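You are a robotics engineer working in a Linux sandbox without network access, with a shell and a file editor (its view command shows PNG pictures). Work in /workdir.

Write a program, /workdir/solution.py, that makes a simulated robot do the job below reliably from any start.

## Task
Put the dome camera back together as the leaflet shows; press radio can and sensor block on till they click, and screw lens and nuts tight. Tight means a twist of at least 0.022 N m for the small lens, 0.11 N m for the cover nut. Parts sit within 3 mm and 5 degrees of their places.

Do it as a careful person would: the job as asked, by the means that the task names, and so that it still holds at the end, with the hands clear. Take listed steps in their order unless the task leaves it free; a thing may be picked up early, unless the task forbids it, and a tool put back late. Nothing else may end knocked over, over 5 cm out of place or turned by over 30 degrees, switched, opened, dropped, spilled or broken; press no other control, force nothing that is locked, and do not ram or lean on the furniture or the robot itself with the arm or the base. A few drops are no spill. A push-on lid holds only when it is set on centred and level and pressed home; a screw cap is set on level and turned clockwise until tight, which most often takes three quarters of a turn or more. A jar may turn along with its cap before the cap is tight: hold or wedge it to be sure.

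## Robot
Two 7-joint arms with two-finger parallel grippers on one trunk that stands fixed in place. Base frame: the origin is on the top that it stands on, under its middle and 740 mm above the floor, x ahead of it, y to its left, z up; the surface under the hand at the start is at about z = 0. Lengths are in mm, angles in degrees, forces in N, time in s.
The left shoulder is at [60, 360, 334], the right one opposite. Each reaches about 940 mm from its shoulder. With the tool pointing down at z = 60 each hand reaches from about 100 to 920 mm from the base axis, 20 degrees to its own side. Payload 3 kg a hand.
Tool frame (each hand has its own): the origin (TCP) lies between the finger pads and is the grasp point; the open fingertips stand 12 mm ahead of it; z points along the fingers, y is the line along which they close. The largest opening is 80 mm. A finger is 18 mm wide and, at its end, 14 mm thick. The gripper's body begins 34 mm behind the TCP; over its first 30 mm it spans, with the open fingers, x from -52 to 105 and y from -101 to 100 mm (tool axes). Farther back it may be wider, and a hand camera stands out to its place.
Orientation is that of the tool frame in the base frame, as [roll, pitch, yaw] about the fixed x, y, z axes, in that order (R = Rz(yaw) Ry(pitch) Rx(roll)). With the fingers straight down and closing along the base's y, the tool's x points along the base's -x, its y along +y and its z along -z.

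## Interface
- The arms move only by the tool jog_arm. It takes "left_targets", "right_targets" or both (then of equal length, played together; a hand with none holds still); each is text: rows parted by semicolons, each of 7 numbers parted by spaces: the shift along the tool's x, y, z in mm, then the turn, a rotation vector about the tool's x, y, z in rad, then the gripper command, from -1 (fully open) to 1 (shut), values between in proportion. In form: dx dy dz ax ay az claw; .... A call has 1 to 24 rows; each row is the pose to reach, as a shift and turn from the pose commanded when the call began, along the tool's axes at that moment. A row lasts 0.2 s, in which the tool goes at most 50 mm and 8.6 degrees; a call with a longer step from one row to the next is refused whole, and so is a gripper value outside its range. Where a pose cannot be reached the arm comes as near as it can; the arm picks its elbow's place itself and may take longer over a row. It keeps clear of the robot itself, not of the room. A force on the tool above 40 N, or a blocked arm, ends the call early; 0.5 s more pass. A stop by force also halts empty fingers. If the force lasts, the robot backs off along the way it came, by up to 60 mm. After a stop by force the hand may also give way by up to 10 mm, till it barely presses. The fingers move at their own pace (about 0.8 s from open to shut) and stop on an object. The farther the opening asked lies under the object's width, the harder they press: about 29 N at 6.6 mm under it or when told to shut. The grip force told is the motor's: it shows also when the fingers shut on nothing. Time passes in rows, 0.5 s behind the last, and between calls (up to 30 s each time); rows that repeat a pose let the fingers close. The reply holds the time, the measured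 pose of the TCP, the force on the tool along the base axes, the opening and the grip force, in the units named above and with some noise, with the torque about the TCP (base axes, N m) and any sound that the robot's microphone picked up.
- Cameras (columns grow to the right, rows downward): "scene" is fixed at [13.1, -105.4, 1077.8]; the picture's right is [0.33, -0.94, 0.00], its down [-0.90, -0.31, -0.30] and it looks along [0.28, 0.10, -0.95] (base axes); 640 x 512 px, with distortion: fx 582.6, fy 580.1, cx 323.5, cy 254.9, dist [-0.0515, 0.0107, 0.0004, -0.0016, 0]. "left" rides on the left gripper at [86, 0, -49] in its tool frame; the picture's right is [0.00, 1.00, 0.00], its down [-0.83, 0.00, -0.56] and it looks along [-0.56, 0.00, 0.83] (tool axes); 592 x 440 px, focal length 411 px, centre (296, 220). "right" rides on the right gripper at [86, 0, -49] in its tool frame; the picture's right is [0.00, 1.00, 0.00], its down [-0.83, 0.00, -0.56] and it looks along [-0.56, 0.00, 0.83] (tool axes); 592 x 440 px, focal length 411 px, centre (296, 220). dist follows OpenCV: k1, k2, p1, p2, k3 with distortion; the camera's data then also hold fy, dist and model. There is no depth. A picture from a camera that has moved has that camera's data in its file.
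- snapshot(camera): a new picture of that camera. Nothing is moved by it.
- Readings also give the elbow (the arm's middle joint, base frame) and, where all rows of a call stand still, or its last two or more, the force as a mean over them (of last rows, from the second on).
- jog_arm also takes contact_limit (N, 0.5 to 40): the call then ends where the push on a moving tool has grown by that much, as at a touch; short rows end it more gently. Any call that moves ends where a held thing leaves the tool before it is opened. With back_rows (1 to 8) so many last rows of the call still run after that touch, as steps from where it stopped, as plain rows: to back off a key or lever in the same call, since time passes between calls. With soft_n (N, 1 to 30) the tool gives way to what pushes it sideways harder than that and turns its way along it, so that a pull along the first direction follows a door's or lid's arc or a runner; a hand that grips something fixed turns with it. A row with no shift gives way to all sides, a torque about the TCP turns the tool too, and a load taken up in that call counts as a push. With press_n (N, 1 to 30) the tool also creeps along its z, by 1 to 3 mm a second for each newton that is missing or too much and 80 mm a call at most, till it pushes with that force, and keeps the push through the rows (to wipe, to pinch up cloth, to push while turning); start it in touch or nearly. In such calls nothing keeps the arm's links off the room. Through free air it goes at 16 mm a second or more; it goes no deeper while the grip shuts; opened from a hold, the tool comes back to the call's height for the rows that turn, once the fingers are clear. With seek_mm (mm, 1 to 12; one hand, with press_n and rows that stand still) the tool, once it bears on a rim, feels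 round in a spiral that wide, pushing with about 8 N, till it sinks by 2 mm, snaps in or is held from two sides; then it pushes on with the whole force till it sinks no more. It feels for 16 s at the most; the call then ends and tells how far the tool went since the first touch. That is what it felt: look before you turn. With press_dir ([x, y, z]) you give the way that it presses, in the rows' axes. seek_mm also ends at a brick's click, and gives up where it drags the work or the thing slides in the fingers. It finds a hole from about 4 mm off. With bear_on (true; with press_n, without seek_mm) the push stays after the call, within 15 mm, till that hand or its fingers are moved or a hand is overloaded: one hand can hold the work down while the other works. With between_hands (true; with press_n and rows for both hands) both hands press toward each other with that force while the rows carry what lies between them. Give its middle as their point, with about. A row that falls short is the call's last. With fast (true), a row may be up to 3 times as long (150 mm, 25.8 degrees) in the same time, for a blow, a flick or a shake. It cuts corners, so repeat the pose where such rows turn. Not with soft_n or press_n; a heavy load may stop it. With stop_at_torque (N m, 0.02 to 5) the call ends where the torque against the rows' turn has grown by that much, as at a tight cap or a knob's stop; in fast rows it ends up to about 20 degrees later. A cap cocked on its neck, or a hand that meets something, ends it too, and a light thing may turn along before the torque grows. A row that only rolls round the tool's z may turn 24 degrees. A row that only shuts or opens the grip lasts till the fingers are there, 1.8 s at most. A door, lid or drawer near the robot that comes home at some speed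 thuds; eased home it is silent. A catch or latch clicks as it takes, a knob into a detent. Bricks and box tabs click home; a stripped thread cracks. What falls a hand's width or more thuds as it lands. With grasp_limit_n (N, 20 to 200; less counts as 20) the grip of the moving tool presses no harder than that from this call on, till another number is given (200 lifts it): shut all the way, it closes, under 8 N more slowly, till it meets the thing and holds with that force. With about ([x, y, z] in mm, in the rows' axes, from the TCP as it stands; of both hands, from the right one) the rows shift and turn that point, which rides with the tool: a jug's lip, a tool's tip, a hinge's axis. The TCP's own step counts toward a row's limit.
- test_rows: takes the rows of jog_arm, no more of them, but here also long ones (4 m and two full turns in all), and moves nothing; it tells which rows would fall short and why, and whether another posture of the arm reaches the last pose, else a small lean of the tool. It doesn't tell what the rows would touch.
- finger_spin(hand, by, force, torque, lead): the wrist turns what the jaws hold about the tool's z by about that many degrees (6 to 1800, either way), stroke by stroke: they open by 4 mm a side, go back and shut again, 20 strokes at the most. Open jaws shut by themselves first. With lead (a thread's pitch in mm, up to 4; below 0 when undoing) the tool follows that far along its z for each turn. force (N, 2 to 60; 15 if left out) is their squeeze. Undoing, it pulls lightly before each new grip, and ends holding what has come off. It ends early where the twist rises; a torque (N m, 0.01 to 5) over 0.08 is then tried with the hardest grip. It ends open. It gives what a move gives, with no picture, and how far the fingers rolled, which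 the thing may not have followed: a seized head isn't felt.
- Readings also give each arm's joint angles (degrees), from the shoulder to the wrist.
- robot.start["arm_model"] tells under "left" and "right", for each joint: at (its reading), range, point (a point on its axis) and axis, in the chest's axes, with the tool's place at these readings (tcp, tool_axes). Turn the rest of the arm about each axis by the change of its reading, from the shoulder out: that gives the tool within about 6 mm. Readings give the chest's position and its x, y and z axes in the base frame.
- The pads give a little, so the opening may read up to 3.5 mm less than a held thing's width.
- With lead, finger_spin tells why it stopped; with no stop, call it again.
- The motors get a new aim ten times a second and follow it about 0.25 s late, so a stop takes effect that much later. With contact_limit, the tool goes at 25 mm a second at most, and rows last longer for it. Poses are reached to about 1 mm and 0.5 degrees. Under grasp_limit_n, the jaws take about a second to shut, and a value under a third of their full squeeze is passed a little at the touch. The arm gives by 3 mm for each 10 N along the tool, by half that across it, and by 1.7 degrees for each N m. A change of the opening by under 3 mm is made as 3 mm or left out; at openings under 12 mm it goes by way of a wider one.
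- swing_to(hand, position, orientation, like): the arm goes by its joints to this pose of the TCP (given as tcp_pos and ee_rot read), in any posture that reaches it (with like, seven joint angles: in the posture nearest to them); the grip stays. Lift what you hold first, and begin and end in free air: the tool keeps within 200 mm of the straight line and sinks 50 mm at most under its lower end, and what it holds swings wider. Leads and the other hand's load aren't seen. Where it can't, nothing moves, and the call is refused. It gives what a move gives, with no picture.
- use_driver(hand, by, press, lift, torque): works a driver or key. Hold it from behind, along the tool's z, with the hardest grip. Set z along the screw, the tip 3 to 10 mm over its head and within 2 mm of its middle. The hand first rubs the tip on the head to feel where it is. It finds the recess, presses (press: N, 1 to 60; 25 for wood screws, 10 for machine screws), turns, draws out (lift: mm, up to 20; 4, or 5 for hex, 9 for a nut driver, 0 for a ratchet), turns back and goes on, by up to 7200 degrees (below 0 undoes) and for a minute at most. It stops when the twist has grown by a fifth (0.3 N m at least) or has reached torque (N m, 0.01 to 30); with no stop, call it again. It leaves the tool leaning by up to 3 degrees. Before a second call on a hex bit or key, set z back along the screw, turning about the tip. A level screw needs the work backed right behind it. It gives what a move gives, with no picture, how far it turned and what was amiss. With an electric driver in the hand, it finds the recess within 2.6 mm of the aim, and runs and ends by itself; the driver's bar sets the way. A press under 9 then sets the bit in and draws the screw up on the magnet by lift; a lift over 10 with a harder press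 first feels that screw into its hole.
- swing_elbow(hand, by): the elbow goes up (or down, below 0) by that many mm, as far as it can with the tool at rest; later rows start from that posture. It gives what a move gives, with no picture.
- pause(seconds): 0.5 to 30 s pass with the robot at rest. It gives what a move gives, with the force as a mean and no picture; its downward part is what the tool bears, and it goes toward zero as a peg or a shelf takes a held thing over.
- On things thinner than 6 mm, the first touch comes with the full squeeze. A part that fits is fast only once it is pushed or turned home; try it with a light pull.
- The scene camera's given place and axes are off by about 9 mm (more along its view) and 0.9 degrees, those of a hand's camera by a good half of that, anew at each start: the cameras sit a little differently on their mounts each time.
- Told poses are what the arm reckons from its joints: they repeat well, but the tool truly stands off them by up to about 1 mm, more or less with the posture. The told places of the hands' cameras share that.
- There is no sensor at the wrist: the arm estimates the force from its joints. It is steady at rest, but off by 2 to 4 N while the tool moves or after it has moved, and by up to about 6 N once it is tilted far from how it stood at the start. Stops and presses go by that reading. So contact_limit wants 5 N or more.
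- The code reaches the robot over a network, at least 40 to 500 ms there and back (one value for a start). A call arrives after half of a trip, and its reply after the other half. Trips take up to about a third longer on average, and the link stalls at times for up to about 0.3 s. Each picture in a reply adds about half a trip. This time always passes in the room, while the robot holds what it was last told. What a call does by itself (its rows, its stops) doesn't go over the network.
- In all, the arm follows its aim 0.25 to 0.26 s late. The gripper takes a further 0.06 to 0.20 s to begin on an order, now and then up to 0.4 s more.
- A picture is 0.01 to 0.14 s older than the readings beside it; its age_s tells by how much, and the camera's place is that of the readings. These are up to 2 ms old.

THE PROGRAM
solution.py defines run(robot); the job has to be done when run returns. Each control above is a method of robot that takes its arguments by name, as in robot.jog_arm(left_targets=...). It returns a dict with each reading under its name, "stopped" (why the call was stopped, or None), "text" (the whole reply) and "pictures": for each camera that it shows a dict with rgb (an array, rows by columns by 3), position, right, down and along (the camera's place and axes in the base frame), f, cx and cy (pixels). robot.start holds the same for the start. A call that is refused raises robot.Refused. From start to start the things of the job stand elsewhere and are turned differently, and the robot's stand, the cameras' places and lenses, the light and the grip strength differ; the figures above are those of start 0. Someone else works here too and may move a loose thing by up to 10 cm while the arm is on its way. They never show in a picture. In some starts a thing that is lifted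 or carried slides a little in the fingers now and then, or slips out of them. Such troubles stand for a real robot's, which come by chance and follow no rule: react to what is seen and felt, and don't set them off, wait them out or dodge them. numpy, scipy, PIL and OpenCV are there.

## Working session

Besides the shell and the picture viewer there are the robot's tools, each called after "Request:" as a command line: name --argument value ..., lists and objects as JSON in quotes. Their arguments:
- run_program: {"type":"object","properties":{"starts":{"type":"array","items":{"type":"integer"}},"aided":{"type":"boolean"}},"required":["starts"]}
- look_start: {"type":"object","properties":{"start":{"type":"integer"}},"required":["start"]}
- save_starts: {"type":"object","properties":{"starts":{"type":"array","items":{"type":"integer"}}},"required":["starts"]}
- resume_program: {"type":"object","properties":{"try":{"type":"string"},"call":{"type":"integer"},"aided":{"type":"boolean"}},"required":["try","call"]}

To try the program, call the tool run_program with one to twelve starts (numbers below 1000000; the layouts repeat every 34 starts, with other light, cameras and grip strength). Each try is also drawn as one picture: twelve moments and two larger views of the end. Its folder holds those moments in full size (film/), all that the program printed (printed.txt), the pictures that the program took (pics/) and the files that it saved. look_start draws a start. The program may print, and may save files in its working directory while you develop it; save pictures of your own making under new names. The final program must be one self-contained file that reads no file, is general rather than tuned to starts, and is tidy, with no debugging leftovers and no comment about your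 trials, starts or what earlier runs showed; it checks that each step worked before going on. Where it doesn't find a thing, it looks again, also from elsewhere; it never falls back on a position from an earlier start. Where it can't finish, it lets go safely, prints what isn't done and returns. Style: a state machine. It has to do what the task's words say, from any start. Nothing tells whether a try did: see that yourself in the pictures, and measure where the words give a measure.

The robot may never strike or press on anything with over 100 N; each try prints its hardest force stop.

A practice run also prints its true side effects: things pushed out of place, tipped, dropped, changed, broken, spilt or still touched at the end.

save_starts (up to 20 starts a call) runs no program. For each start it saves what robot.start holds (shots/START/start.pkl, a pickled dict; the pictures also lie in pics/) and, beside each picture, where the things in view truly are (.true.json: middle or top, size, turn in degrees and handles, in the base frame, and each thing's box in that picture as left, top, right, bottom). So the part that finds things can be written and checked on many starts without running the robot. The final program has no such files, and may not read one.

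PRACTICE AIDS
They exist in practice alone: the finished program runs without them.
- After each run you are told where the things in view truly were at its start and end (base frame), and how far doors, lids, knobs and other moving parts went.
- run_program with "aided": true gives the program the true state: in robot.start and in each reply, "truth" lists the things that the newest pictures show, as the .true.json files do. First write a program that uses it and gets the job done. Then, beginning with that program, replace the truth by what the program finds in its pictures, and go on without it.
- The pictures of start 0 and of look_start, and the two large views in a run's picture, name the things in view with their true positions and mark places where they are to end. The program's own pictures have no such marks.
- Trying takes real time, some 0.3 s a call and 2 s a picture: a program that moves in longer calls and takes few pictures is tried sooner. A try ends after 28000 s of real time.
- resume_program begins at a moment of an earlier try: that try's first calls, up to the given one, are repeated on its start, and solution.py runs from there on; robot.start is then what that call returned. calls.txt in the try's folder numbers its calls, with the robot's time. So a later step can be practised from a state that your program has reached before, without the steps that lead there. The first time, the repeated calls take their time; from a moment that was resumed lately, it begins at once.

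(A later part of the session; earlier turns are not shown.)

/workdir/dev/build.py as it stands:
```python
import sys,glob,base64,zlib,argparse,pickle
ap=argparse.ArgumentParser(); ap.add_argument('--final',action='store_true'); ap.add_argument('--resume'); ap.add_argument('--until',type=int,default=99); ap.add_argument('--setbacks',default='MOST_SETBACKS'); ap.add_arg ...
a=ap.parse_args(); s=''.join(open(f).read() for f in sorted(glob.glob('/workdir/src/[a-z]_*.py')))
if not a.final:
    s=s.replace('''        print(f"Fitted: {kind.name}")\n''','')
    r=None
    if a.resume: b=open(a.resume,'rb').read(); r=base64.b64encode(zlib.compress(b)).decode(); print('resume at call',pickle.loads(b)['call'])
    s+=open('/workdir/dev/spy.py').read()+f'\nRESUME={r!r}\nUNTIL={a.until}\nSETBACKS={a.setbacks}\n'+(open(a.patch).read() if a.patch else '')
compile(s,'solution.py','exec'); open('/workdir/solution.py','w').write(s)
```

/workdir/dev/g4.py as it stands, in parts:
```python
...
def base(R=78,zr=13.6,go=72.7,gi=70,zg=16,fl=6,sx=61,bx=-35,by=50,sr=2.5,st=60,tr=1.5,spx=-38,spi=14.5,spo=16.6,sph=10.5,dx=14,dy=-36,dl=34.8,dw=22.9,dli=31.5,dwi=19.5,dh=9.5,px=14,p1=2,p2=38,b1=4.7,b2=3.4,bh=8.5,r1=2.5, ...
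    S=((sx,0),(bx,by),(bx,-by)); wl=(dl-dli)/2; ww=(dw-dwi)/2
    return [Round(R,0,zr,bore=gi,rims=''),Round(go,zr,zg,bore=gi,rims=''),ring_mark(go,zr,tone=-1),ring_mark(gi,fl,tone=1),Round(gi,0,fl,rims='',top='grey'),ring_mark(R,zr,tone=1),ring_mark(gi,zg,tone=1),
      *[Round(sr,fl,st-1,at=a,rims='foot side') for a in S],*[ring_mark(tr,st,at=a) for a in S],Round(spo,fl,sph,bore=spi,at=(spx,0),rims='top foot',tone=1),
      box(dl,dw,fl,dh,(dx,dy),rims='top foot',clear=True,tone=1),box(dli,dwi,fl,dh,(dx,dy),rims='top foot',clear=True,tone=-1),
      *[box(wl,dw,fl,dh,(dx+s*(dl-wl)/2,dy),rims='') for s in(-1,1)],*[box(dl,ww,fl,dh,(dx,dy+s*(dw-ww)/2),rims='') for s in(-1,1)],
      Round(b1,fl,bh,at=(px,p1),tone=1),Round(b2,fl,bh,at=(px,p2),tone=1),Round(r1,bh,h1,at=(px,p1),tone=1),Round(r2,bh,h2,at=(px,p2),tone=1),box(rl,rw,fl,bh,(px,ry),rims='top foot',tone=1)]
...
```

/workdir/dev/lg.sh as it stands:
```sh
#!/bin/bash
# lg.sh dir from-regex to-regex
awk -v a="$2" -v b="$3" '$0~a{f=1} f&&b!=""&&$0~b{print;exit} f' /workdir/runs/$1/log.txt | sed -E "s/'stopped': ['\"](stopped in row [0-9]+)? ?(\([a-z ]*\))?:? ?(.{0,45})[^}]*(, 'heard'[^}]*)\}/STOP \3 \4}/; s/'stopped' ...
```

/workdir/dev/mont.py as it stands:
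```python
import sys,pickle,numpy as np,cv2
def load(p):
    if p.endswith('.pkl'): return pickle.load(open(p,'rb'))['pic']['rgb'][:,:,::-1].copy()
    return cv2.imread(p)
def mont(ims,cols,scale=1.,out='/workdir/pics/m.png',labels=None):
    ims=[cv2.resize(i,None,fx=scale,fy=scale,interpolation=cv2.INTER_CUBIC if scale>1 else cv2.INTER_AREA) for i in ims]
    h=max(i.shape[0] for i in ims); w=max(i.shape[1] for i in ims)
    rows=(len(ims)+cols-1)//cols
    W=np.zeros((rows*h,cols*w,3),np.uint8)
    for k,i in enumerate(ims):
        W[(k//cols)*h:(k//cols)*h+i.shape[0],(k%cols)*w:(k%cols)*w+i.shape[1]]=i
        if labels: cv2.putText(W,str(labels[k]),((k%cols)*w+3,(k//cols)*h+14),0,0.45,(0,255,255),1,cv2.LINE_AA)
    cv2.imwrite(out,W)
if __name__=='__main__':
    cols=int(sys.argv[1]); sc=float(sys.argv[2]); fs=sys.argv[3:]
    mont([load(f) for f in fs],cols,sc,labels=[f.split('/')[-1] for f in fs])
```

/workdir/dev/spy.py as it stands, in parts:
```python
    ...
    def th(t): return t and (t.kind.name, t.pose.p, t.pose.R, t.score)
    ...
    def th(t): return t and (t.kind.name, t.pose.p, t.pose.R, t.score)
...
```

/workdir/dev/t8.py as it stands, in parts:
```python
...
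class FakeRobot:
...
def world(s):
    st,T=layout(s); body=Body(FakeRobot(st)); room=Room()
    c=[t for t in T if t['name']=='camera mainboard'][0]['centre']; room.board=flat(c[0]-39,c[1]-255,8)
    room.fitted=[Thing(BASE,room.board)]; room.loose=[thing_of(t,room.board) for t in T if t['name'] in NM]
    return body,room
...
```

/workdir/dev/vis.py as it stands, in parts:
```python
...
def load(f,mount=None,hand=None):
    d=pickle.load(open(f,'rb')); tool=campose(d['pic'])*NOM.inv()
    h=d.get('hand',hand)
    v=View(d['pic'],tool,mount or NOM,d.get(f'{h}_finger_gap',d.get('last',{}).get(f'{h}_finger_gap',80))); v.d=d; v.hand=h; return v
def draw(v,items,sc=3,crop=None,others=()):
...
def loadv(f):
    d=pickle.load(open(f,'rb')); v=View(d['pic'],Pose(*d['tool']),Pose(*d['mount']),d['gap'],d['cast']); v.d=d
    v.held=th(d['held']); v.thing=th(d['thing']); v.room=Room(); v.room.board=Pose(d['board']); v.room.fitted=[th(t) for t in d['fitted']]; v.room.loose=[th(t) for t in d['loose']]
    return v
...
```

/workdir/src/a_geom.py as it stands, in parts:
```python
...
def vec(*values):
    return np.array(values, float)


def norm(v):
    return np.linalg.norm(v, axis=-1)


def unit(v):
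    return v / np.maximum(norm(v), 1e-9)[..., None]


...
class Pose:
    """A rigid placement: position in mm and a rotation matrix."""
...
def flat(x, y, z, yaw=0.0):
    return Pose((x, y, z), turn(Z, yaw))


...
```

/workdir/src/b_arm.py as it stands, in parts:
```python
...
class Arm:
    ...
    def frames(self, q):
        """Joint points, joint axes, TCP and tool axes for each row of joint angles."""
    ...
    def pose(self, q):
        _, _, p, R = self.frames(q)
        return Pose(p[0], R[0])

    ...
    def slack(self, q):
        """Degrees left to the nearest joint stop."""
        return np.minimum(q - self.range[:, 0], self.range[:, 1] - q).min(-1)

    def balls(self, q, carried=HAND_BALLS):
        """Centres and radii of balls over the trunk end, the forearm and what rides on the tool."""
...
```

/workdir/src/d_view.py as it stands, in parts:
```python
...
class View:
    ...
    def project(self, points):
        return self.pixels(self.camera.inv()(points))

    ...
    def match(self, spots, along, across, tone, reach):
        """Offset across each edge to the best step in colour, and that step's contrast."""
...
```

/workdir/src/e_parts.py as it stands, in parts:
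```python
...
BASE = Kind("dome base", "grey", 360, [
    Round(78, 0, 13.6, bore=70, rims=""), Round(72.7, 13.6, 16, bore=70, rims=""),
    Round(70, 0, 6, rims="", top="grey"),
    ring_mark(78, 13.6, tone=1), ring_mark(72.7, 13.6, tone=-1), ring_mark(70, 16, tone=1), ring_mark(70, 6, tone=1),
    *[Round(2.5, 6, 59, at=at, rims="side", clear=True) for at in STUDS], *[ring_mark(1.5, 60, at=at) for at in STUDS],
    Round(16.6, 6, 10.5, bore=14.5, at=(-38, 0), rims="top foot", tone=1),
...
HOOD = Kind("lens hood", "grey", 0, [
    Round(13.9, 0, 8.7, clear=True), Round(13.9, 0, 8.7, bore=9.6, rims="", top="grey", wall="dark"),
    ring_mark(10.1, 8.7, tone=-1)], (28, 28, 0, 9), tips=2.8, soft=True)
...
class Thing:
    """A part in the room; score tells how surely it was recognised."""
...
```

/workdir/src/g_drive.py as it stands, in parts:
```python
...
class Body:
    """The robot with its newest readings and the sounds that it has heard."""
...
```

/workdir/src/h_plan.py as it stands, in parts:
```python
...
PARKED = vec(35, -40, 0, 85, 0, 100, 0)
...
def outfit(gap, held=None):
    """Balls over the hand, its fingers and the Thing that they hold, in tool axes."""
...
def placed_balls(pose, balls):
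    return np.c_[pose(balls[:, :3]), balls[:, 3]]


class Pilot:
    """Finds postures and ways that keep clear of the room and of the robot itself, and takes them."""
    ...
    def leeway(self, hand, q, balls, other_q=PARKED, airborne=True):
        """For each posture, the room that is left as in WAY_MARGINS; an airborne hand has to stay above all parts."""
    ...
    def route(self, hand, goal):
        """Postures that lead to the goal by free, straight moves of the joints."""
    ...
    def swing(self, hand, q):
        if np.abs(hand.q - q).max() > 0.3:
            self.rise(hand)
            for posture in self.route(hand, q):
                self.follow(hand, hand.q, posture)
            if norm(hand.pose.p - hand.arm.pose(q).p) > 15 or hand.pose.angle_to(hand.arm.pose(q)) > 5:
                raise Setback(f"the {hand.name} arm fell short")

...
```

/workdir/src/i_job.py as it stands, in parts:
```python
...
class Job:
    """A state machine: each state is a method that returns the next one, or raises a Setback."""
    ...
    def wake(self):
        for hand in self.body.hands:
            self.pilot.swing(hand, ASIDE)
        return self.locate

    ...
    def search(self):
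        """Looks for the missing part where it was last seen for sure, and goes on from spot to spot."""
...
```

```bash
cd /workdir; W=220 bash dev/lg.sh 032_start53 "CHOOSE .lens hood" "SEARCH" | head -50
```

```text
CHOOSE [lens hood] real 1494
INSPECT [lens hood] real 1494
  #636 1035.9 swing l  p[ 319.6 -212.1  111.1] F[1.8, -0.4, -1.7] g80.0/0.0 
  PIC v096
  identify lens hood 1 [ 309.07 -190.47    8.  ] y54.0 t0.0 1.22
  recognised True lens hood [ 309.07 -190.47    8.  ] y54.0 t0.0 1.22
  plan ('left', True, 88, 28, 17, ([ 309.07, -190.47,   22.8 ]), ([ 0.,  0., -1.]), 45, ([299.23, -55.22,  73.86]), ([ 0.,  0., -1.]))
APPROACH [lens hood] real 1501
  #639 1041.4 swing l  p[ 308.4 -191.5   95.5] F[1.7, -1.9, -0.6] g80.0/0.0 
  PIC v097
  recognised True lens hood [ 309.02 -190.36    8.  ] y54.0 t0.0 0.74
  plan ('left', True, 76, 28, 12, ([ 309.02, -190.36,   22.8 ]), ([ 0.,  0., -1.]), 41, ([299.23, -55.22,  73.86]), ([ 0.,  0., -1.]))
PICK [lens hood] real 1505
  #642 1044.4 jog_a l  p[ 308.9 -189.7   94.7] F[1.6, -1.9, -0.7] g38.3/0.1 
  #643 1045.7 jog_a l  p[ 309.  -191.1   48.8] F[1.0, -0.7, 1.1] g38.3/0.0 
  #644 1047.3 jog_a l {cl: 6.0} p[ 309.1 -190.4   28.4] F[-0.1, -1.4, -0.4] g38.3/0.1 
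  #645 1048.4 jog_a l {cl: 6.0} p[ 309.1 -190.4   23.2] F[-0.4, -0.8, -0.4] g38.3/0.1 
  #647 1050.4 jog_a l  p[ 309.2 -190.5   23.2] F[-0.4, -1.1, -0.9] g32.2/0.1 
  #648 1051.5 jog_a l {'grasp_limit_n': 200} p[ 309.2 -190.5   23.2] F[-0.6, -1.2, -0.3] g26.4/1.9 
  #649 1052.6 jog_a l  p[ 309.1 -190.2   33.5] F[-1.4, -0.6, -1.8] g26.4/0.9 
  #650 1053.8 jog_a l  p[ 309.2 -189.8   98.9] F[1.1, -1.0, -3.1] g26.4/0.8 
CARRY [lens hood] real 1516
  #651 1055.3 swing l  p[298.9 -55.8  99.9] F[0.1, -1.7, 0.0] g26.4/0.5 
ALIGN [lens hood] real 1518
  #652 1056.0 jog_a l  p[298.7 -55.2  96.5] F[0.0, -0.8, 0.0] g26.4/0.7 
  PIC v098
   held True d [-0.   -0.2  -0.06] sup 0.45 n152
   sight mainboard d [ 0.28 -0.05] -0.1 sup 0.72 n273 at [299.51 -55.28  33.96] y-0.0 t0.0
  #655 1058.3 jog_a l  p[299.5 -55.7  91.7] F[-0.2, -0.2, -0.1] g26.4/0.4 
  #656 1059.1 jog_a l  p[299.6 -54.6  91.8] F[-0.2, -0.2, -0.2] g26.4/0.7 
  #657 1059.8 jog_a l  p[299.5 -55.9  89.7] F[0.1, -0.1, -0.1] g26.4/0.4 
  #658 1060.6 jog_a l  p[299.7 -55.1  88.2] F[-0.1, -0.3, 0.1] g26.4/0.7 
INSERT [lens hood] real 1526
  #659 1063.0 jog_a l {cl: 6.0} p[299.8 -55.6  74.7] F[-1.2, 0.0, 3.5] g27.0/3.6 
   sink True height 0.5 miss [ 0.05 -0.43]
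RELEASE [lens hood] real 1533
  #660 1064.0 jog_a l  p[299.7 -55.6  73.7] F[-0.6, -0.3, 0.5] g34.2/0.1 
  #661 1065.1 jog_a l  p[300.  -55.2  85.5] F[-0.8, -2.0, -0.9] g34.2/0.0 
  #662 1065.9 jog_a l  p[300.  -55.1  94.3] F[-0.7, -1.6, -2.6] g34.2/0.2 
  #663 1067.0 jog_a l  p[300.  -55.2  94.2] F[-0.7, -1.7, -2.5] g79.8/0.1 
VERIFY [lens hood] real 1537
  PIC v099
   sight mainboard d [0.06 0.35] -0.0 sup 0.76 n281 at [299.61 -55.36  33.96] y-0.1 t0.0
   found [ 0.14 -0.03  0.01] y-0.0 t0.0 0.38 [([301.0, -55.0, 69.0], -93.0, 13, [60.0, 78.0])]
  #666 1070.6 swing l  p[284.  -59.7 159.7] F[2.1, 0.4, -2.4] g79.8/0.0 
  PIC v100
   sight mainboard d [-0.06  0.46] 0.0 sup 0.86 n218 at [299.56 -54.89  33.96] y-0.1 t0.0
   found [-0.41 -0.17  6.  ] y-0.0 t0.0 0.64 [([301.0, -55.0, 69.0], -93.0, 13, [60.0, 78.0])]
PICK [lens hood] real 1544
  #669 1074.1 swing l  p[298.9 -55.8 100. ] F[1.7, 0.4, 0.9] g79.8/0.0 
```

```bash
cd /workdir; W=230 bash dev/lg.sh 032_start53 "PICK .lens hood. real 1544" "SEARCH" | head -40; grep -n "119 N" -B14 runs/032_start52/log.txt | cut -c1-260 | tail -24
```

```text
PICK [lens hood] real 1544
  #669 1074.1 swing l  p[298.9 -55.8 100. ] F[1.7, 0.4, 0.9] g79.8/0.0 
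  #670 1075.4 jog_a l  p[298.8 -55.3  98.8] F[1.5, 0.3, 0.6] g38.3/0.0 
  #671 1076.3 jog_a l  p[299.5 -55.9 105.4] F[1.9, 0.5, 0.2] g38.3/0.0 
  #672 1077.6 jog_a l {cl: 6.0} p[299.1 -55.   86.6] F[0.8, -0.5, -0.2] g38.3/0.1 
  #673 1079.0 jog_a l {cl: 6.0} p[299.5 -54.6  79.3] F[0.8, -0.9, 0.6] g38.3/0.2 
  #675 1080.8 jog_a l  p[299.5 -54.7  79.4] F[0.6, -1.0, 0.8] g32.2/0.0 
  #676 1081.7 jog_a l {'grasp_limit_n': 200} p[299.3 -54.9  79.4] F[0.4, -1.3, 0.8] g26.4/39.1 
  #677 1082.2 jog_a l  p[299.2 -54.8  80.1] F[0.5, -1.4, -0.2] g26.4/38.4 {STOP the held thing left the tool; the commanded p}
  SETBACK the left hand was stopped: stopped in row 1 (left hand): the held thing left the tool; the commanded pose is now the measured one
RECOVER [lens hood] real 1555
  PIC v101
   held False d [0. 0. 0.] sup 0.35 n105
  #680 1084.8 jog_a l  p[299.2 -54.8  79.8] F[0.7, -1.2, 0.4] g33.3/0.2 
  #681 1086.0 jog_a l  p[299.2 -54.8  91.9] F[0.8, -1.5, -1.1] g33.3/0.1 
  #682 1087.3 jog_a l  p[299.2 -54.8  91.8] F[0.7, -1.5, -1.1] g79.5/0.0 
INSPECT [lens hood] real 1564
   via [ 49.  18.  10. 129.  -7.  43.  12.] from [ 38.  16.  20. 141. -13.  24.  25.] to [ 60.  23.   0. 120.  -0.  59.   0.]
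  #683 1088.6 swing l  p[322.6 -77.  120.1] F[0.7, 0.2, -1.1] g79.5/0.1 
  #684 1089.7 swing l  p[309.9 -75.9 111.2] F[1.8, 1.4, 0.6] g79.5/0.2 
  PIC v102
  identify lens hood 1 [275.15 -35.47  23.8 ] y-14.2 t106.8 0.75
  #687 1094.6 swing l  p[259.4 -40.4 123.2] F[0.5, -1.2, -1.4] g79.5/0.1 
  PIC v103
  identify lens hood 2 [274.42 -45.32  30.39] y45.6 t117.4 0.51
  recognised False lens hood [274.42 -45.32  30.39] y45.6 t117.4 0.51
SEARCH [lens hood] real 1576
951-  PIC v112
952-  loose [('blalin', 384, -150, 0, 1.88), ('clebub', 468, -179, 0, 1.3), ('domcov', 388, -372, 0, 1.13), ('covnut', 230, -391, 0, 1.21), ('covnut', 87, -221, 0, 1.18), ('covnut', 221, -252, 0, 1.18)]
953-  #619 1128.1 swing l  p[276.1 209.9 840.3] r[-179.9, 34.9, 145.1] F[-2.0, 0.6, 2.5] T[0.1, -0.02, 0.05] g80.2/0.0 
954-   via [ 23. -66.  -1.  85. -11. 125. -26.] from [ 35. -40.   0.  85.   0. 100.   0.] to [-112.  -43.  -44.  167.   -7.   92.   32.]
955-  #620 1130.3 swing r  p[  60.2 -414.7  811.9] r[-159.5, 31.2, -134.9] F[1.3, 0.2, -0.5] T[0.08, 0.01, 0.09] g79.4/0.1 
956-  #621 1133.8 swing r  p[ -82.1 -556.8  535.9] r[146.0, -11.4, 45.4] F[0.7, -1.0, -0.2] T[0.06, 0.01, 0.08] g79.4/0.0 
957-  #622 1135.5 swing r  p[ -46.3 -458.4  230.7] r[-179.8, -48.0, 14.7] F[-2.2, 0.4, -0.3] T[-0.02, -0.36, 0.04] g79.4/0.1 
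958-  #623 1136.7 pause r {'seconds': 0.5} p[ -46.4 -458.7  231. ] r[-179.9, -47.8, 14.8] F[-2.2, 0.6, -0.4] T[-0.03, -0.36, 0.01] g79.4/0.0 
959-  PIC v113
960-  loose [('blalin', 384, -150, 0, 1.88), ('clebub', 468, -179, 0, 1.3), ('domcov', 388, -372, 0, 1.13), ('covnut', 230, -391, 0, 1.21), ('covnut', 87, -221, 0, 1.18), ('covnut', 221, -252, 0, 1.18), ('lenhoo', 195, -371, 90, np.float64(0.48))]
961-CHOOSE [lens hood] real 1647
962-INSPECT [lens hood] real 1647
963-   via [-127.  -72.  -35.  138.    5.   72.   22.] from [-112.  -43.  -44.  167.   -7.   92.   32.] to [-27.   4.  24. 159.  -3.  65.   1.]
964-  #625 1145.3 swing r  p[-237.5 -419.4  590. ] r[128.0, 14.0, 0.8] F[-1.6, -0.5, -1.9] T[-0.45, -0.24, -0.11] g79.4/0.0 
965:  #626 1150.2 swing r  p[ -14.6 -557.8  634.1] r[60.2, 66.1, 52.7] F[0.8, 2.3, -3.6] T[0.01, -0.52, -0.05] g79.4/0.1 {'stopped': 'stopped (right hand): the force on the tool passed its limit at 119 N (the readings are from after the stop); the commanded po
966:  SETBACK the right arm was stopped: stopped (right hand): the force on the tool passed its limit at 119 N (the readings are from after the stop); the commanded pose is now the measured one
```

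```bash
cd /workdir/dev; cat > t60.py <<'E'
from vis import *
ims=[]
for run,ns in (('032_start52',(85,86,88)),('032_start53',(98,99,100))):
  for n in ns:
    v=loadv(f'../runs/{run}/v{n:03d}.pkl')
    items=[(HOOD.shape,v.tool*v.held.pose)] if v.held else [v.thing.body]
    c=v.project(items[0][1].p[None])[0].astype(int)
    im=draw(v,[],2); im=cv2.copyMakeBorder(im,200,200,200,200,0)[2*c[1]:2*c[1]+400,2*c[0]:2*c[0]+400]; ims.append(im)
mont(ims,3)
E
python3 t60.py
```

```text
(no output)
```

View /workdir/pics/m.png

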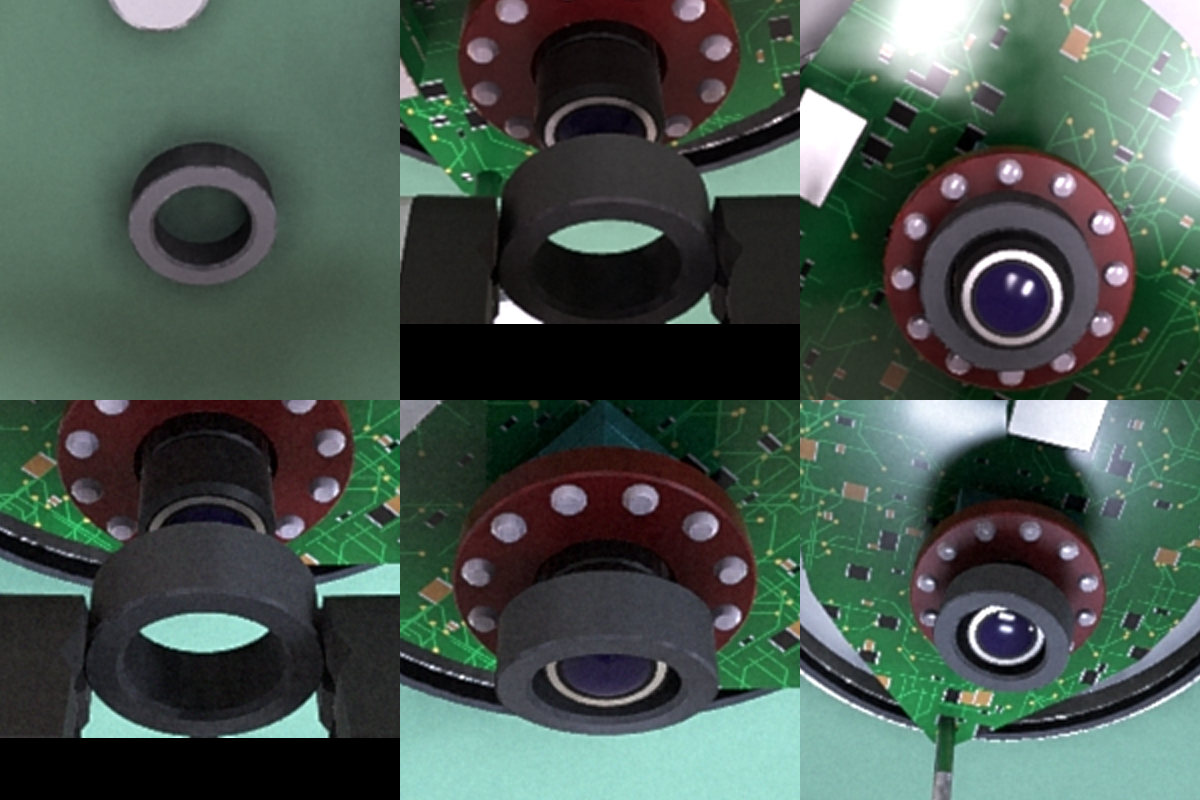

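```bash
cd /workdir; grep -n "^62[4-8]" runs/032_start52/calls.txt | cut -c1-420; grep -n "blocked" -B3 runs/032_start52/log.txt | cut -c1-200; cd dev; cat > t61.py <<'E'
from t8 import *
body,room=world(18); P=Pilot(body,room); h=body.hands[1]
a=vec(-127,-72,-35,138,5,72,22); b=vec(-27,4,24,159,-3,65,1)
Q=np.linspace(a,b,11); L=P.leeway(h,Q,outfit(80))
for q,l in zip(Q,L): print(q.round(),h.arm.pose(q).p.round(),l.round())
E
python3 t61.py
```

```text
624:624 1136.8 s snapshot
625:625 1145.3 s swing_to
626:626 1150.2 s swing_to
627:627 1152.3 s swing_to
628:628 1154.0 s swing_to
2057-  loose [('blalin', 384, -150, 0, 1.88), ('clebub', 469, -180, 0, 1.37), ('domcov', 389, -372, 0, 1.2), ('covnut', 230, -391, 0, 1.21), ('covnut', 86, -221, 0, 1.2), ('covnut', 221, -252, 0, 1.18
2058-   via [-73. -59.  17. 154.  16.  86.  10.] from [ 39. -17.   5. 148.  -8.  82. -13.] to [-114.  -32.  -26.  165.    0.   91.   19.]
2059-  #1306 2714.6 swing r  p[ 232.5 -549.4  396.1] r[178.6, -2.1, 104.1] F[0.0, 0.4, -2.1] T[-0.01, -0.12, 0.12] g79.4/0.0 
2060:  #1307 2716.2 swing r  p[ 163.2 -576.9  429. ] r[166.4, -5.1, 98.4] F[0.7, 0.4, -2.1] T[-0.03, -0.15, 0.27] g79.4/0.0 {'stopped': 'stopped (right hand): the arm was blocked; the commanded pose i
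2061:  SETBACK the right arm was stopped: stopped (right hand): the arm was blocked; the commanded pose is now the measured one
--
2063-CHOOSE [lens hood] real 3424
2064-SEARCH [lens hood] real 3424
2065-   via [ 17. -37.  -2. 149.  16.  93.  10.] from [-88. -59.   7. 150.  20.  94.  -2.] to [ 68. -17.  -5. 155.  12.  89.  13.]
2066:  #1308 2717.5 swing r  p[ 167.  -575.5  429.6] r[166.6, -5.4, 99.3] F[-0.7, 0.3, 0.2] T[-0.26, -0.35, 0.25] g79.4/0.1 {'stopped': 'stopped (right hand): the arm was blocked; the commanded pose i
2067:  SETBACK the right arm was stopped: stopped (right hand): the arm was blocked; the commanded pose is now the measured one
[-127.  -72.  -35.  138.    5.   72.   22.] [-238. -420.  591.] [126. 183. 208. 273. 159.]
[-117.  -64.  -29.  140.    4.   71.   20.] [-209. -528.  559.] [122.  71. 208. 284. 153.]
[-107.  -57.  -23.  142.    3.   71.   18.] [-151. -618.  516.] [ 99. -27. 208. 321. 147.]
[-97. -49. -17. 144.   3.  70.  16.] [ -71. -681.  464.] [107. -91. 208. 331. 141.]
[-87. -42. -11. 146.   2.  69.  14.] [  21. -712.  407.] [ 144. -116.  208.  348.  134.]
[-77. -34.  -6. 148.   1.  68.  12.] [ 114. -708.  346.] [ 171. -127.  208.  369.  128.]
[-67. -26.   0. 151.   0.  68.   9.] [ 196. -672.  285.] [ 198. -122.  202.  388.  121.]
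[-57. -19.   6. 153.  -1.  67.   7.] [ 256. -611.  228.] [231. -75. 142. 404. 114.]
[-47. -11.  12. 155.  -1.  66.   5.] [ 289. -532.  176.] [265.  -2.  89. 414. 108.]
[-37.  -4.  18. 157.  -2.  66.   3.] [ 290. -449.  132.] [260.  81.  46. 418. 101.]
[-27.   4.  24. 159.  -3.  65.   1.] [ 262. -372.   98.] [251. 154.  16. 416.  74.]
```

```bash
cd /workdir/dev; cat > t61.py <<'E'
from t8 import *
body,room=world(18); P=Pilot(body,room); h=body.hands[1]
q=vec(-88,-59,7,150,20,94,-2)
print(h.arm.pose(q).p, P.leeway(h,q,outfit(80)).round())
c,r=h.arm.balls(q,outfit(80)); i=np.argsort(c[0,:,1]-r)[:4]; print(i,c[0,i].round(),r[i])
pose=Pose((-14.6,-557.8,634.1),Rotation.from_euler('xyz',[60.2,66.1,52.7],degrees=True).as_matrix())
b=placed_balls(pose,outfit(80)); i=np.argsort(b[:,1]-b[:,3])[:3]; print(b[i].round())
E
python3 t61.py; ls ../runs/032_start52/film; head -30 ../runs/032_start52/film/*.json 2>/dev/null | head -5
```

```text
[ 165.69 -578.    433.16] [[ 91.  -8. 208. 318. 106.]]
[67 66 56 65] [[ 110. -605.  667.]
 [ 121. -600.  619.]
 [ 146. -629.  497.]
 [ 134. -594.  567.]] [48.  48.  12.2 47. ]
[[ -70. -636.  602.   14.]
 [ -95. -618.  591.   26.]
 [ -65. -630.  585.   14.]]
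00_0s.png
01_50s.png
02_168s.png
03_267s.png
04_421s.png
05_808s.png
06_1008s.png
07_1387s.png
08_1711s.png
09_2107s.png
10_2884s.png
11_3159s.png
```

View /workdir/runs/032_start52/film.png

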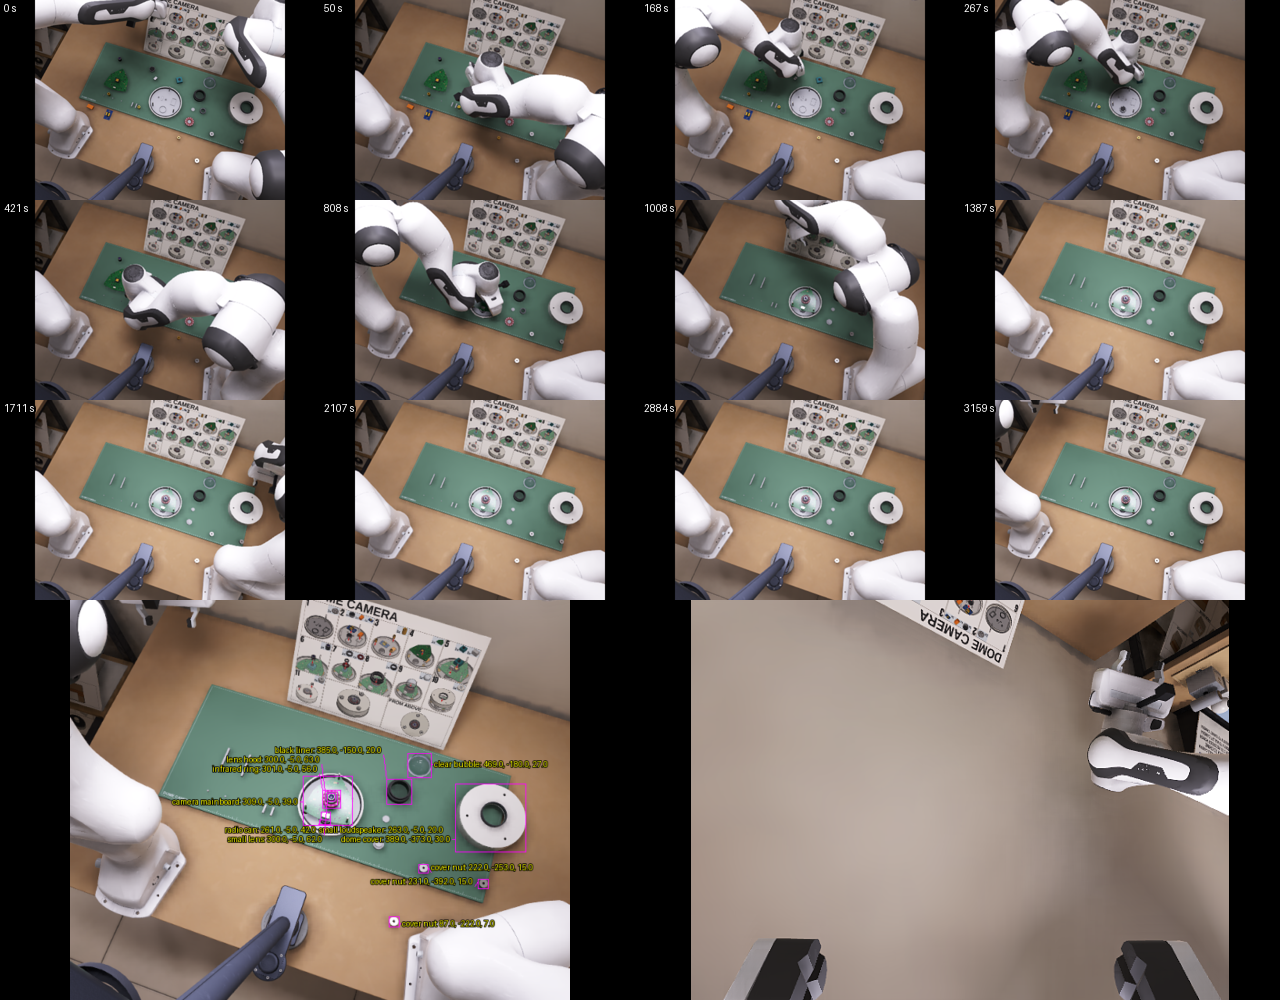

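```bash
cd /workdir/dev; cat > t61.py <<'E'
from t8 import *
import base64,zlib
body,room=world(18); 
d=pickle.load(open('../runs/032_start52/state11.pkl','rb'))
st=body.reading; st['arm_model']=d['model']; body=Body(FakeRobot(st)); room.board=Pose(d['board'])
room.fitted=[th(t) for t in d['fitted']]
P=Pilot(body,room); h=body.hands[1]
st['left_joint angles']=PARKED
for a,b in ((vec(-112,-43,-44,167,-7,92,32),vec(-27,4,24,159,-3,65,1)),(vec(39,-17,5,148,-8,82,-13),vec(-114,-32,-26,165,0,91,19))):
  for seed in range(3):
    st['right_joint angles']=a; P.refused=[np.zeros(7)]*seed
    r=P.route(h,b); print(seed,[x.round().tolist() for x in r])
    p=a
    for x in r:
        Q=np.linspace(p,x,21); T=h.arm.frames(Q)[2]; u=unit(T[-1]-T[0]); dev=norm(np.cross(T-T[0],u)).max()
        print('   ',T[-1].round(),'dev',dev.round(),'sink',(min(T[0,2],T[-1,2])-T[:,2].min()).round(),'lee',P.leeway(h,Q,outfit(80)).min(0).round()); p=x
E
python3 t61.py
```

```text
0 [[-126.0, -73.0, -36.0, 138.0, 5.0, 72.0, 22.0], [-100.0, -84.0, 34.0, 165.0, 95.0, 126.0, -13.0], [-27.0, 4.0, 24.0, 159.0, -3.0, 65.0, 1.0]]
    [-239. -419.  591.] dev 75.0 sink 0.0 lee [117.  54. 149. 268.  12.]
    [ 387. -410.  435.] dev 159.0 sink 0.0 lee [114.  51. 206. 252.  87.]
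    [ 262. -372.   98.] dev 20.0 sink 0.0 lee [ 90.  29.  14. 252.  41.]
1 [[-117.0, -82.0, -28.0, 141.0, -11.0, 82.0, 43.0], [-59.0, -56.0, 28.0, 112.0, -34.0, 106.0, 37.0], [-27.0, 4.0, 24.0, 159.0, -3.0, 65.0, 1.0]]
    [-178. -434.  571.] dev 66.0 sink 0.0 lee [106.  52. 149. 227.  12.]
    [ 233. -478.  730.] dev 100.0 sink 0.0 lee [ 45.  38. 206. 227. 140.]
    [ 262. -372.   98.] dev 174.0 sink 0.0 lee [ 74.  47.  14. 274.  74.]
2 [[-123.0, -45.0, -28.0, 133.0, 13.0, 108.0, 11.0], [-83.0, -54.0, -21.0, 99.0, -18.0, 88.0, 18.0], [-5.0, -71.0, 37.0, 123.0, -21.0, 112.0, -9.0], [-27.0, 4.0, 24.0, 159.0, -3.0, 65.0, 1.0]]
    [-146. -506.  486.] dev 26.0 sink 0.0 lee [118.  52. 149. 323.  12.]
    [-172. -561.  802.] dev 31.0 sink 0.0 lee [ 76.  23. 206. 310. 146.]
    [ 176. -229.  637.] dev 191.0 sink 0.0 lee [ 44.  31. 206. 138. 179.]
    [ 262. -372.   98.] dev 162.0 sink 0.0 lee [ 44. 154.  14. 138.  74.]
0 [[-27.0, -87.0, 6.0, 116.0, -11.0, 120.0, -20.0], [-72.0, -48.0, -38.0, 107.0, -36.0, 148.0, 10.0], [-114.0, -30.0, -59.0, 142.0, -19.0, 95.0, 30.0], [-114.0, -32.0, -26.0, 165.0, 0.0, 91.0, 19.0]]
    [  40. -359.  684.] dev 177.0 sink 0.0 lee [ 93. 142. 166. 305. 123.]
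    [-206. -434.  584.] dev 92.0 sink 0.0 lee [ 66.  21. 206. 315. 193.]
    [-233. -369.  272.] dev 37.0 sink 0.0 lee [ 98.  20. 179. 345. 102.]
    [ -34. -484.  230.] dev 30.0 sink 0.0 lee [140.  18. 145. 345.  33.]
1 [[-73.0, -59.0, 17.0, 154.0, 16.0, 86.0, 10.0], [-105.0, -70.0, -27.0, 141.0, 22.0, 104.0, -18.0], [-114.0, -32.0, -26.0, 165.0, 0.0, 91.0, 19.0]]
    [ 233. -550.  396.] dev 79.0 sink 0.0 lee [ 88.  36. 166. 315.  88.]
    [ -27. -514.  549.] dev 47.0 sink 0.0 lee [ 52.  11. 206. 252.  88.]
    [ -34. -484.  230.] dev 53.0 sink 0.0 lee [ 64.   9. 145. 252.  33.]
2 [[-53.0, -46.0, -1.0, 111.0, -27.0, 171.0, -55.0], [-100.0, -32.0, -7.0, 53.0, -29.0, 125.0, -23.0], [-121.0, -74.0, -34.0, 132.0, 3.0, 91.0, -2.0], [-114.0, -32.0, -26.0, 165.0, 0.0, 91.0, 19.0]]
    [  23. -408.  672.] dev 187.0 sink 0.0 lee [138.  31. 166. 315. 123.]
    [-112. -445.  914.] dev 56.0 sink 0.0 lee [136.  30. 206. 297. 167.]
    [-189. -409.  591.] dev 48.0 sink 0.0 lee [104. 163. 206. 244. 174.]
    [ -34. -484.  230.] dev 80.0 sink 0.0 lee [104.  16. 145. 252.  33.]
```

```bash
cd /workdir/dev; cat > p_via.py <<'E'

def run(robot):
    _N['model'] = robot.start['arm_model']; J = _N['job'] = Job(robot); J.wake(); P = J.pilot
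    hand = J.body.hands[0]; J.room.board = flat(300, -5, 8); J.room.fitted = [Thing(BASE, J.room.board)]
    P.swing(J.body.hands[1], PARKED)
    rng = np.random.default_rng(1); n = 0
    while n < 22:
        q = vec(20, -45, 0, 115, 0, 95, 0) + rng.normal(size=7) * vec(25, 20, 35, 30, 45, 30, 30)
        if hand.arm.slack(q) < 6: continue
        L = P.leeway(hand, np.linspace(hand.q, q, 30), outfit(80), J.body.hands[1].q).min(0)
        if (L < (130, 130, 130, 60, 10)).any(): continue
        n += 1; a = hand.q; t = J.body.reading['clock']
        T = hand.arm.frames(np.linspace(a, q, 21))[2]; dev = norm(np.cross(T - T[0], unit(T[-1] - T[0]))).max()
        try: hand.swing(q); print(q.round(), (hand.q - q).round(), 'span', np.abs(q - a).max().round(), 'dev', dev.round(), 't', round(J.body.reading['clock'] - t, 1))
        except Setback as e: print(q.round(), 'dev', dev.round(), str(e)[:80])
E
python3 build.py --patch p_via.py
```

```text
(no output)
```

Request:
run_program --starts '[18]' --aided true

```text
start 18: the program ran to its end; ended at 58 s after 25 calls; force stops 0; side effects: none; picture: runs/033_start18/film.png
truly, at the start (base frame, mm): power board middle [159.0, 231.0, 7.0], turned 0.0 degrees; desiccant block middle [166.0, 324.0, 6.0], turned 173.0 degrees; small loudspeaker middle [444.0, 111.0, 14.0], turned 108.0 degrees; brass spacer middle [158.0, -116.0, 10.0], turned 149.0 degrees; brass spacer middle [235.0, 103.0, 18.0], turned 145.0 degrees; brass spacer middle [250.0, 261.0, 18.0], turned -6.0 degrees; camera mainboard middle [339.0, 250.0, 20.0], turned -90.0 degrees; infrared ring middle [245.0, -140.0, 18.0], turned -90.0 degrees; lens hood middle [317.0, -186.0, 13.0], turned 117.0 degrees; black liner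 middle [385.0, -150.0, 20.0], turned -90.0 degrees; clear bubble middle [469.0, -180.0, 27.0], turned -41.0 degrees; dome cover middle [389.0, -373.0, 30.0], turned -105.0 degrees; radio can middle [401.0, 79.0, 14.0], turned 156.0 degrees; sensor block middle [431.0, -34.0, 19.0], turned -150.0 degrees; small lens middle [444.0, 284.0, 17.0], turned -18.0 degrees; cover nut middle [222.0, -253.0, 15.0], turned -87.0 degrees
truly, at the end (base frame, mm): power board middle [159.0, 231.0, 7.0], turned 0.0 degrees; desiccant block middle [166.0, 324.0, 6.0], turned 173.0 degrees; small loudspeaker middle [444.0, 111.0, 14.0], turned 108.0 degrees; brass spacer middle [158.0, -116.0, 10.0], turned 149.0 degrees; brass spacer middle [235.0, 103.0, 18.0], turned 145.0 degrees; brass spacer middle [250.0, 261.0, 18.0], turned -6.0 degrees; camera mainboard middle [339.0, 250.0, 20.0], turned -90.0 degrees; infrared ring middle [245.0, -140.0, 18.0], turned -90.0 degrees; lens hood middle [317.0, -186.0, 13.0], turned 117.0 degrees; black liner middle [385.0, -150.0, 20.0], turned -90.0 degrees; clear bubble middle [469.0, -180.0, 27.0], turned -41.0 degrees; dome cover middle [389.0, -373.0, 30.0], turned -105.0 degrees; radio can middle [401.0, 79.0, 14.0], turned 156.0 degrees; sensor block middle [431.0, -34.0, 19.0], turned -150.0 degrees; small lens middle [444.0, 284.0, 17.0], turned -18.0 degrees; cover nut middle [222.0, -253.0, 15.0], turned -87.0 degrees
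[ 29. -29.  12.  76.  41. 108. -16.] [ 1.  0. -0. -0. -1. -0.  0.] span 41.0 dev 63.0 t 1.8
[ 35. -38.  10. 116.  25.  73.  -5.] [ 0.  0.  0. -0. -0.  0.  0.] span 40.0 dev 18.0 t 1.9
[  8. -33.   1. 106. -35.  87.   0.] [-1. -0.  1.  0.  1. -0. -0.] span 60.0 dev 59.0 t 2.3
[ 13. -19.  35.  34. -85.  90. -13.] [-4. -1. -2.  1.  6. -2.  0.] span 73.0 dev 110.0 t 2.8
[ 37. -55. -58. 120.   5.  58. -20.] [-10.  11.   2.  -1.  16.   3. -11.] span 91.0 dev 105.0 t 3.4
[ 18. -64.  -3. 118.   2.  80.  18.] [-1.  0.  0.  0.  1. -0. -1.] span 52.0 dev 44.0 t 2.2
[ 42. -39. -29. 137. -23. 121. -32.] [ 0. -0. -0. -0.  0.  0. -0.] span 49.0 dev 51.0 t 2.0
[ 43. -45. -44. 106.   2. 103. -29.] [-2.  1.  0.  0.  1.  0. -1.] span 31.0 dev 29.0 t 1.6
[ -8. -41. -16. 122.  34.  46.   8.] [ 0. -0. -0.  0. -0. -0.  0.] span 58.0 dev 34.0 t 2.2
[ 51. -51. -28. 138.  11. 122. -10.] [-2.  1.  1.  0.  0.  0. -2.] span 76.0 dev 107.0 t 2.6
[-17. -47. -16. 138.   9.  46. -36.] [ 0.  0. -0. -0. -0.  0.  0.] span 76.0 dev 98.0 t 2.7
[ 42. -31. -22. 115.  20. 109.  26.] [ 1. -0. -0.  0. -0. -0.  1.] span 63.0 dev 72.0 t 2.4
[  26.  -47.   -9.  147. -101.   91.    1.] [-0.  0.  0.  0.  0.  0.  0.] span 121.0 dev 106.0 t 3.7
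[-16. -38. -23. 141.  -6. 115.  37.] [-1.  0.  1.  0.  0. -0. -1.] span 95.0 dev 96.0 t 3.0
[ 30. -63. -53. 168.  -5.  74.   4.] [-2.  2.  2. -0.  2. -0. -2.] span 46.0 dev 31.0 t 2.0
[ 15. -28.   1. 115. -32. 109. -31.] [ 0. -0. -0. -0.  0.  0.  0.] span 52.0 dev 76.0 t 2.3
[ 37. -15. -53.  41.  28. 171. -30.] [-0. -0.  0.  0. -0. -0.  0.] span 74.0 dev 36.0 t 2.9
[-11. -33. -29. 100. -16. 111. -12.] [-1.  0.  1.  0.  0. -0. -0.] span 60.0 dev 46.0 t 2.4
[ 27. -49. -30. 105. -43.  95. -34.] [-2.  1.  0.  0.  1. -1. -1.] span 39.0 dev 6.0 t 1.9
[ -7. -16.  -2. 113.  23.  82.  -7.] [ 1.  0. -0. -0. -0.  0.  0.] span 65.0 dev 37.0 t 2.3
[ 31. -39. -41. 140. -27.  63. -27.] [ 0. -0. -0.  0. -0. -0. -0.] span 49.0 dev 31.0 t 2.0
[ 10. -12. -41. 120. -96.  95.  27.] [-3.  1.  2. -0.  1. -1.  0.] span 70.0 dev 63.0 t 2.4
```

```bash
cd /workdir; W=200 bash dev/lg.sh 032_start47 "CHOOSE .dome cover" "CHOOSE .cover nut" | grep -v "jog_a\|swing" | head -60; grep -h -B3 "   held" runs/02[4-9]*/log.txt runs/032*/log.txt | grep "ALIGN\|held" | sed 's/ real.*//' | awk '/ALIGN/{k=$2$3} /held/{for(i=1;i<=NF;i++) if($i=="sup") print k,$(i+1)}' | sort | awk '{a[$1]=a[$1]" "$2} END{for(k in a) print k,a[k]}' | cut -c1-150
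```

```text
CHOOSE [dome cover] real 1263
INSPECT [dome cover] real 1263
  PIC v085
  identify dome cover 1 [ 470.25 -387.93    8.02] y148.1 t0.0 1.24
  recognised True dome cover [ 470.25 -387.93    8.02] y148.1 t0.0 1.24
  plan ('right', True, 44, 59.6, 14, ([ 470.25, -387.93,   55.72]), ([ 0.,  0., -1.]), 10, ([301.59, -55.16,  69.5 ]), ([ 0.,  0., -1.]))
PREVIEW [dome cover] real 1271
  PIC v086
   sight dome base d [-0.31 -0.34] 0.3 sup 0.77 n664 at [301.27 -55.49   8.  ] y0.2 t0.0
APPROACH [dome cover] real 1276
  PIC v087
  recognised True dome cover [ 470.04 -387.66    7.98] y148.0 t0.0 1.09
  plan ('right', True, 50, 59.6, 2, ([ 470.04, -387.66,   55.68]), ([ 0.,  0., -1.]), 21, ([301.27, -55.49,  69.5 ]), ([ 0.,  0., -1.]))
PICK [dome cover] real 1284
CARRY [dome cover] real 1299
ALIGN [dome cover] real 1305
  PIC v088
   held False d [0. 0. 0.] sup 0.33 n444
  SETBACK the dome cover does not sit in the fingers as it should
RECOVER [dome cover] real 1308
CARRY [dome cover] real 1309
ALIGN [dome cover] real 1310
  PIC v089
   held False d [0. 0. 0.] sup 0.36 n445
  SETBACK the dome cover does not sit in the fingers as it should
RECOVER [dome cover] real 1313
STAGE [dome cover] real 1314
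CARRY [dome cover] real 1315
SET_DOWN [dome cover] real 1319
  PIC v090
   bare True
INSPECT [dome cover] real 1332
  PIC v091
  identify dome cover 1 [429.73  85.75   8.05] y-14.6 t0.0 1.3
  recognised True dome cover [429.73  85.75   8.05] y-14.6 t0.0 1.3
  plan ('right', True, 25, 59.6, 7, ([429.73,  85.75,  55.75]), ([ 0.,  0., -1.]), 9, ([301.27, -55.49,  69.5 ]), ([ 0.,  0., -1.]))
PREVIEW [dome cover] real 1338
  PIC v092
   sight dome base d [-0.15 -0.4 ] -0.1 sup 0.77 n672 at [301.13 -55.9    8.  ] y0.1 t0.0
APPROACH [dome cover] real 1343
  PIC v093
  recognised True dome cover [429.43  85.68   8.37] y-14.6 t0.0 1.16
  plan ('right', True, 13, 59.6, 1, ([429.43,  85.68,  56.07]), ([ 0.,  0., -1.]), 6, ([301.13, -55.9 ,  69.5 ]), ([ 0.,  0., -1.]))
PICK [dome cover] real 1348
CARRY [dome cover] real 1362
ALIGN [dome cover] real 1364
  PIC v094
   held True d [ 0.05  0.08 -0.28] sup 0.74 n475
   sight dome base d [-0.08 -0.06] 4.9 sup 1.00 n7 at [301.05 -55.96   8.  ] y5.0 t0.0
INSERT [dome cover] real 1372
   sink True height 0.5 miss [-0.45 -0.19]
RELEASE [dome cover] real 1386
VERIFY [dome cover] real 1391
  PIC v095
   sight mainboard d [0. 0.] 0.0 sup 0.00 n0 at [300.7  -55.95  33.96] y0.3 t0.0
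   found [ 0.26 -0.17  0.15] y0.2 t0.0 0.95 [([300.0, -55.0, 44.0], -90.0, 0, [22.0, 66.0])]
CHOOSE [cover nut] real 1393
0.86   
0.77             
0.68           
0.59      
1.00           
0.96    
0.87      
0.78                 
0.69      
0.97    
0.88    
0.79          
0.98     
0.89         
0.40   
0.22  
0.99   
0.50  
0.41  
0.60      
0.42  
0.33  
0.70              
0.61       
0.52      
0.43  
0.25  
0.80       
0.71         
0.62     
0.53     
0.44   
0.35   
0.90       
0.81                 
0.72          
0.63    
0.45     
0.36  
0.91      
0.82           
0.73           
0.64             
0.55      
0.37  
0.92     
0.83         
0.74                  
0.65          
0.56    
0.47    
0.93    
0.84          
0.75               
0.66       
0.57     
0.48  
0.39   
0.94  
0.85   
0.76          
0.67              
0.58     
0.49  
```

```bash
cd /workdir/runs; for f in 0[12]*/log.txt 032*/log.txt; do python3 - "$f" <<'E'
import sys,re
f=sys.argv[1]; st=''; t0=0; base=None
for l in open(f):
    if l[:1].isupper(): st=l.split(' real')[0]
    m=re.search(r'cal .*\] \[\s*([-\d.]+)\s+([-\d.]+)\s+[-\d.]+\s*\] y',l)
    if m: base=(float(m[1]),float(m[2]))
    m=re.match(r'\s+#\d+ ([\d.]+) \S+ \S .*?p\[\s*([-\d.]+)\s+([-\d.]+)\s+([-\d.]+)',l)
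    if m:
        if 'grasp_limit_n' in l: t0=float(m[1])
        if 'held thing left' in l: print(f[:-8],st,round(float(m[1])-t0,1),m[2],m[3],m[4],base and round(((float(m[2])-base[0])**2+(float(m[3])-base[1])**2)**.5))
E
done
```

```text
018_start1 CARRY [desiccant block] 3.8 405. -80.6 98.9 128
018_start1 PICK [cover nut] 2.4 149.2 -244.6 105.4 176
018_start1 SCREW [cover nut] 0.0 270.3 -101. 74.4 61
020_start2 CARRY [power board] 13.9 479.6 -50.1 101.8 179
020_start2 PICK [brass spacer] 2.6 470.1 -62.8 97. 170
025_start17 PICK [brass spacer] 2.6 240.3 256.3 107.2 363
025_start24 PICK [desiccant block] 2.4 391. -59.2 98.9 151
025_start24 PICK [cover nut] 2.8 136.4 -93.3 129.4 143
025_start31 CARRY [black liner] 4.1 340.1 -137.2 103. 91
028_start0 CARRY [sensor block] 4.1 417.9 115.4 98. 137
032_start41 PICK [brass spacer] 2.8 439.1 0.1 107.1 150
032_start44 CARRY [dome cover] 4.6 380.1 -142.1 172.7 203
032_start53 CARRY [desiccant block] 3.5 182.9 -91.4 98.8 121
032_start53 PICK [lens hood] 0.5 299.2 -54.8 80.1 1
```

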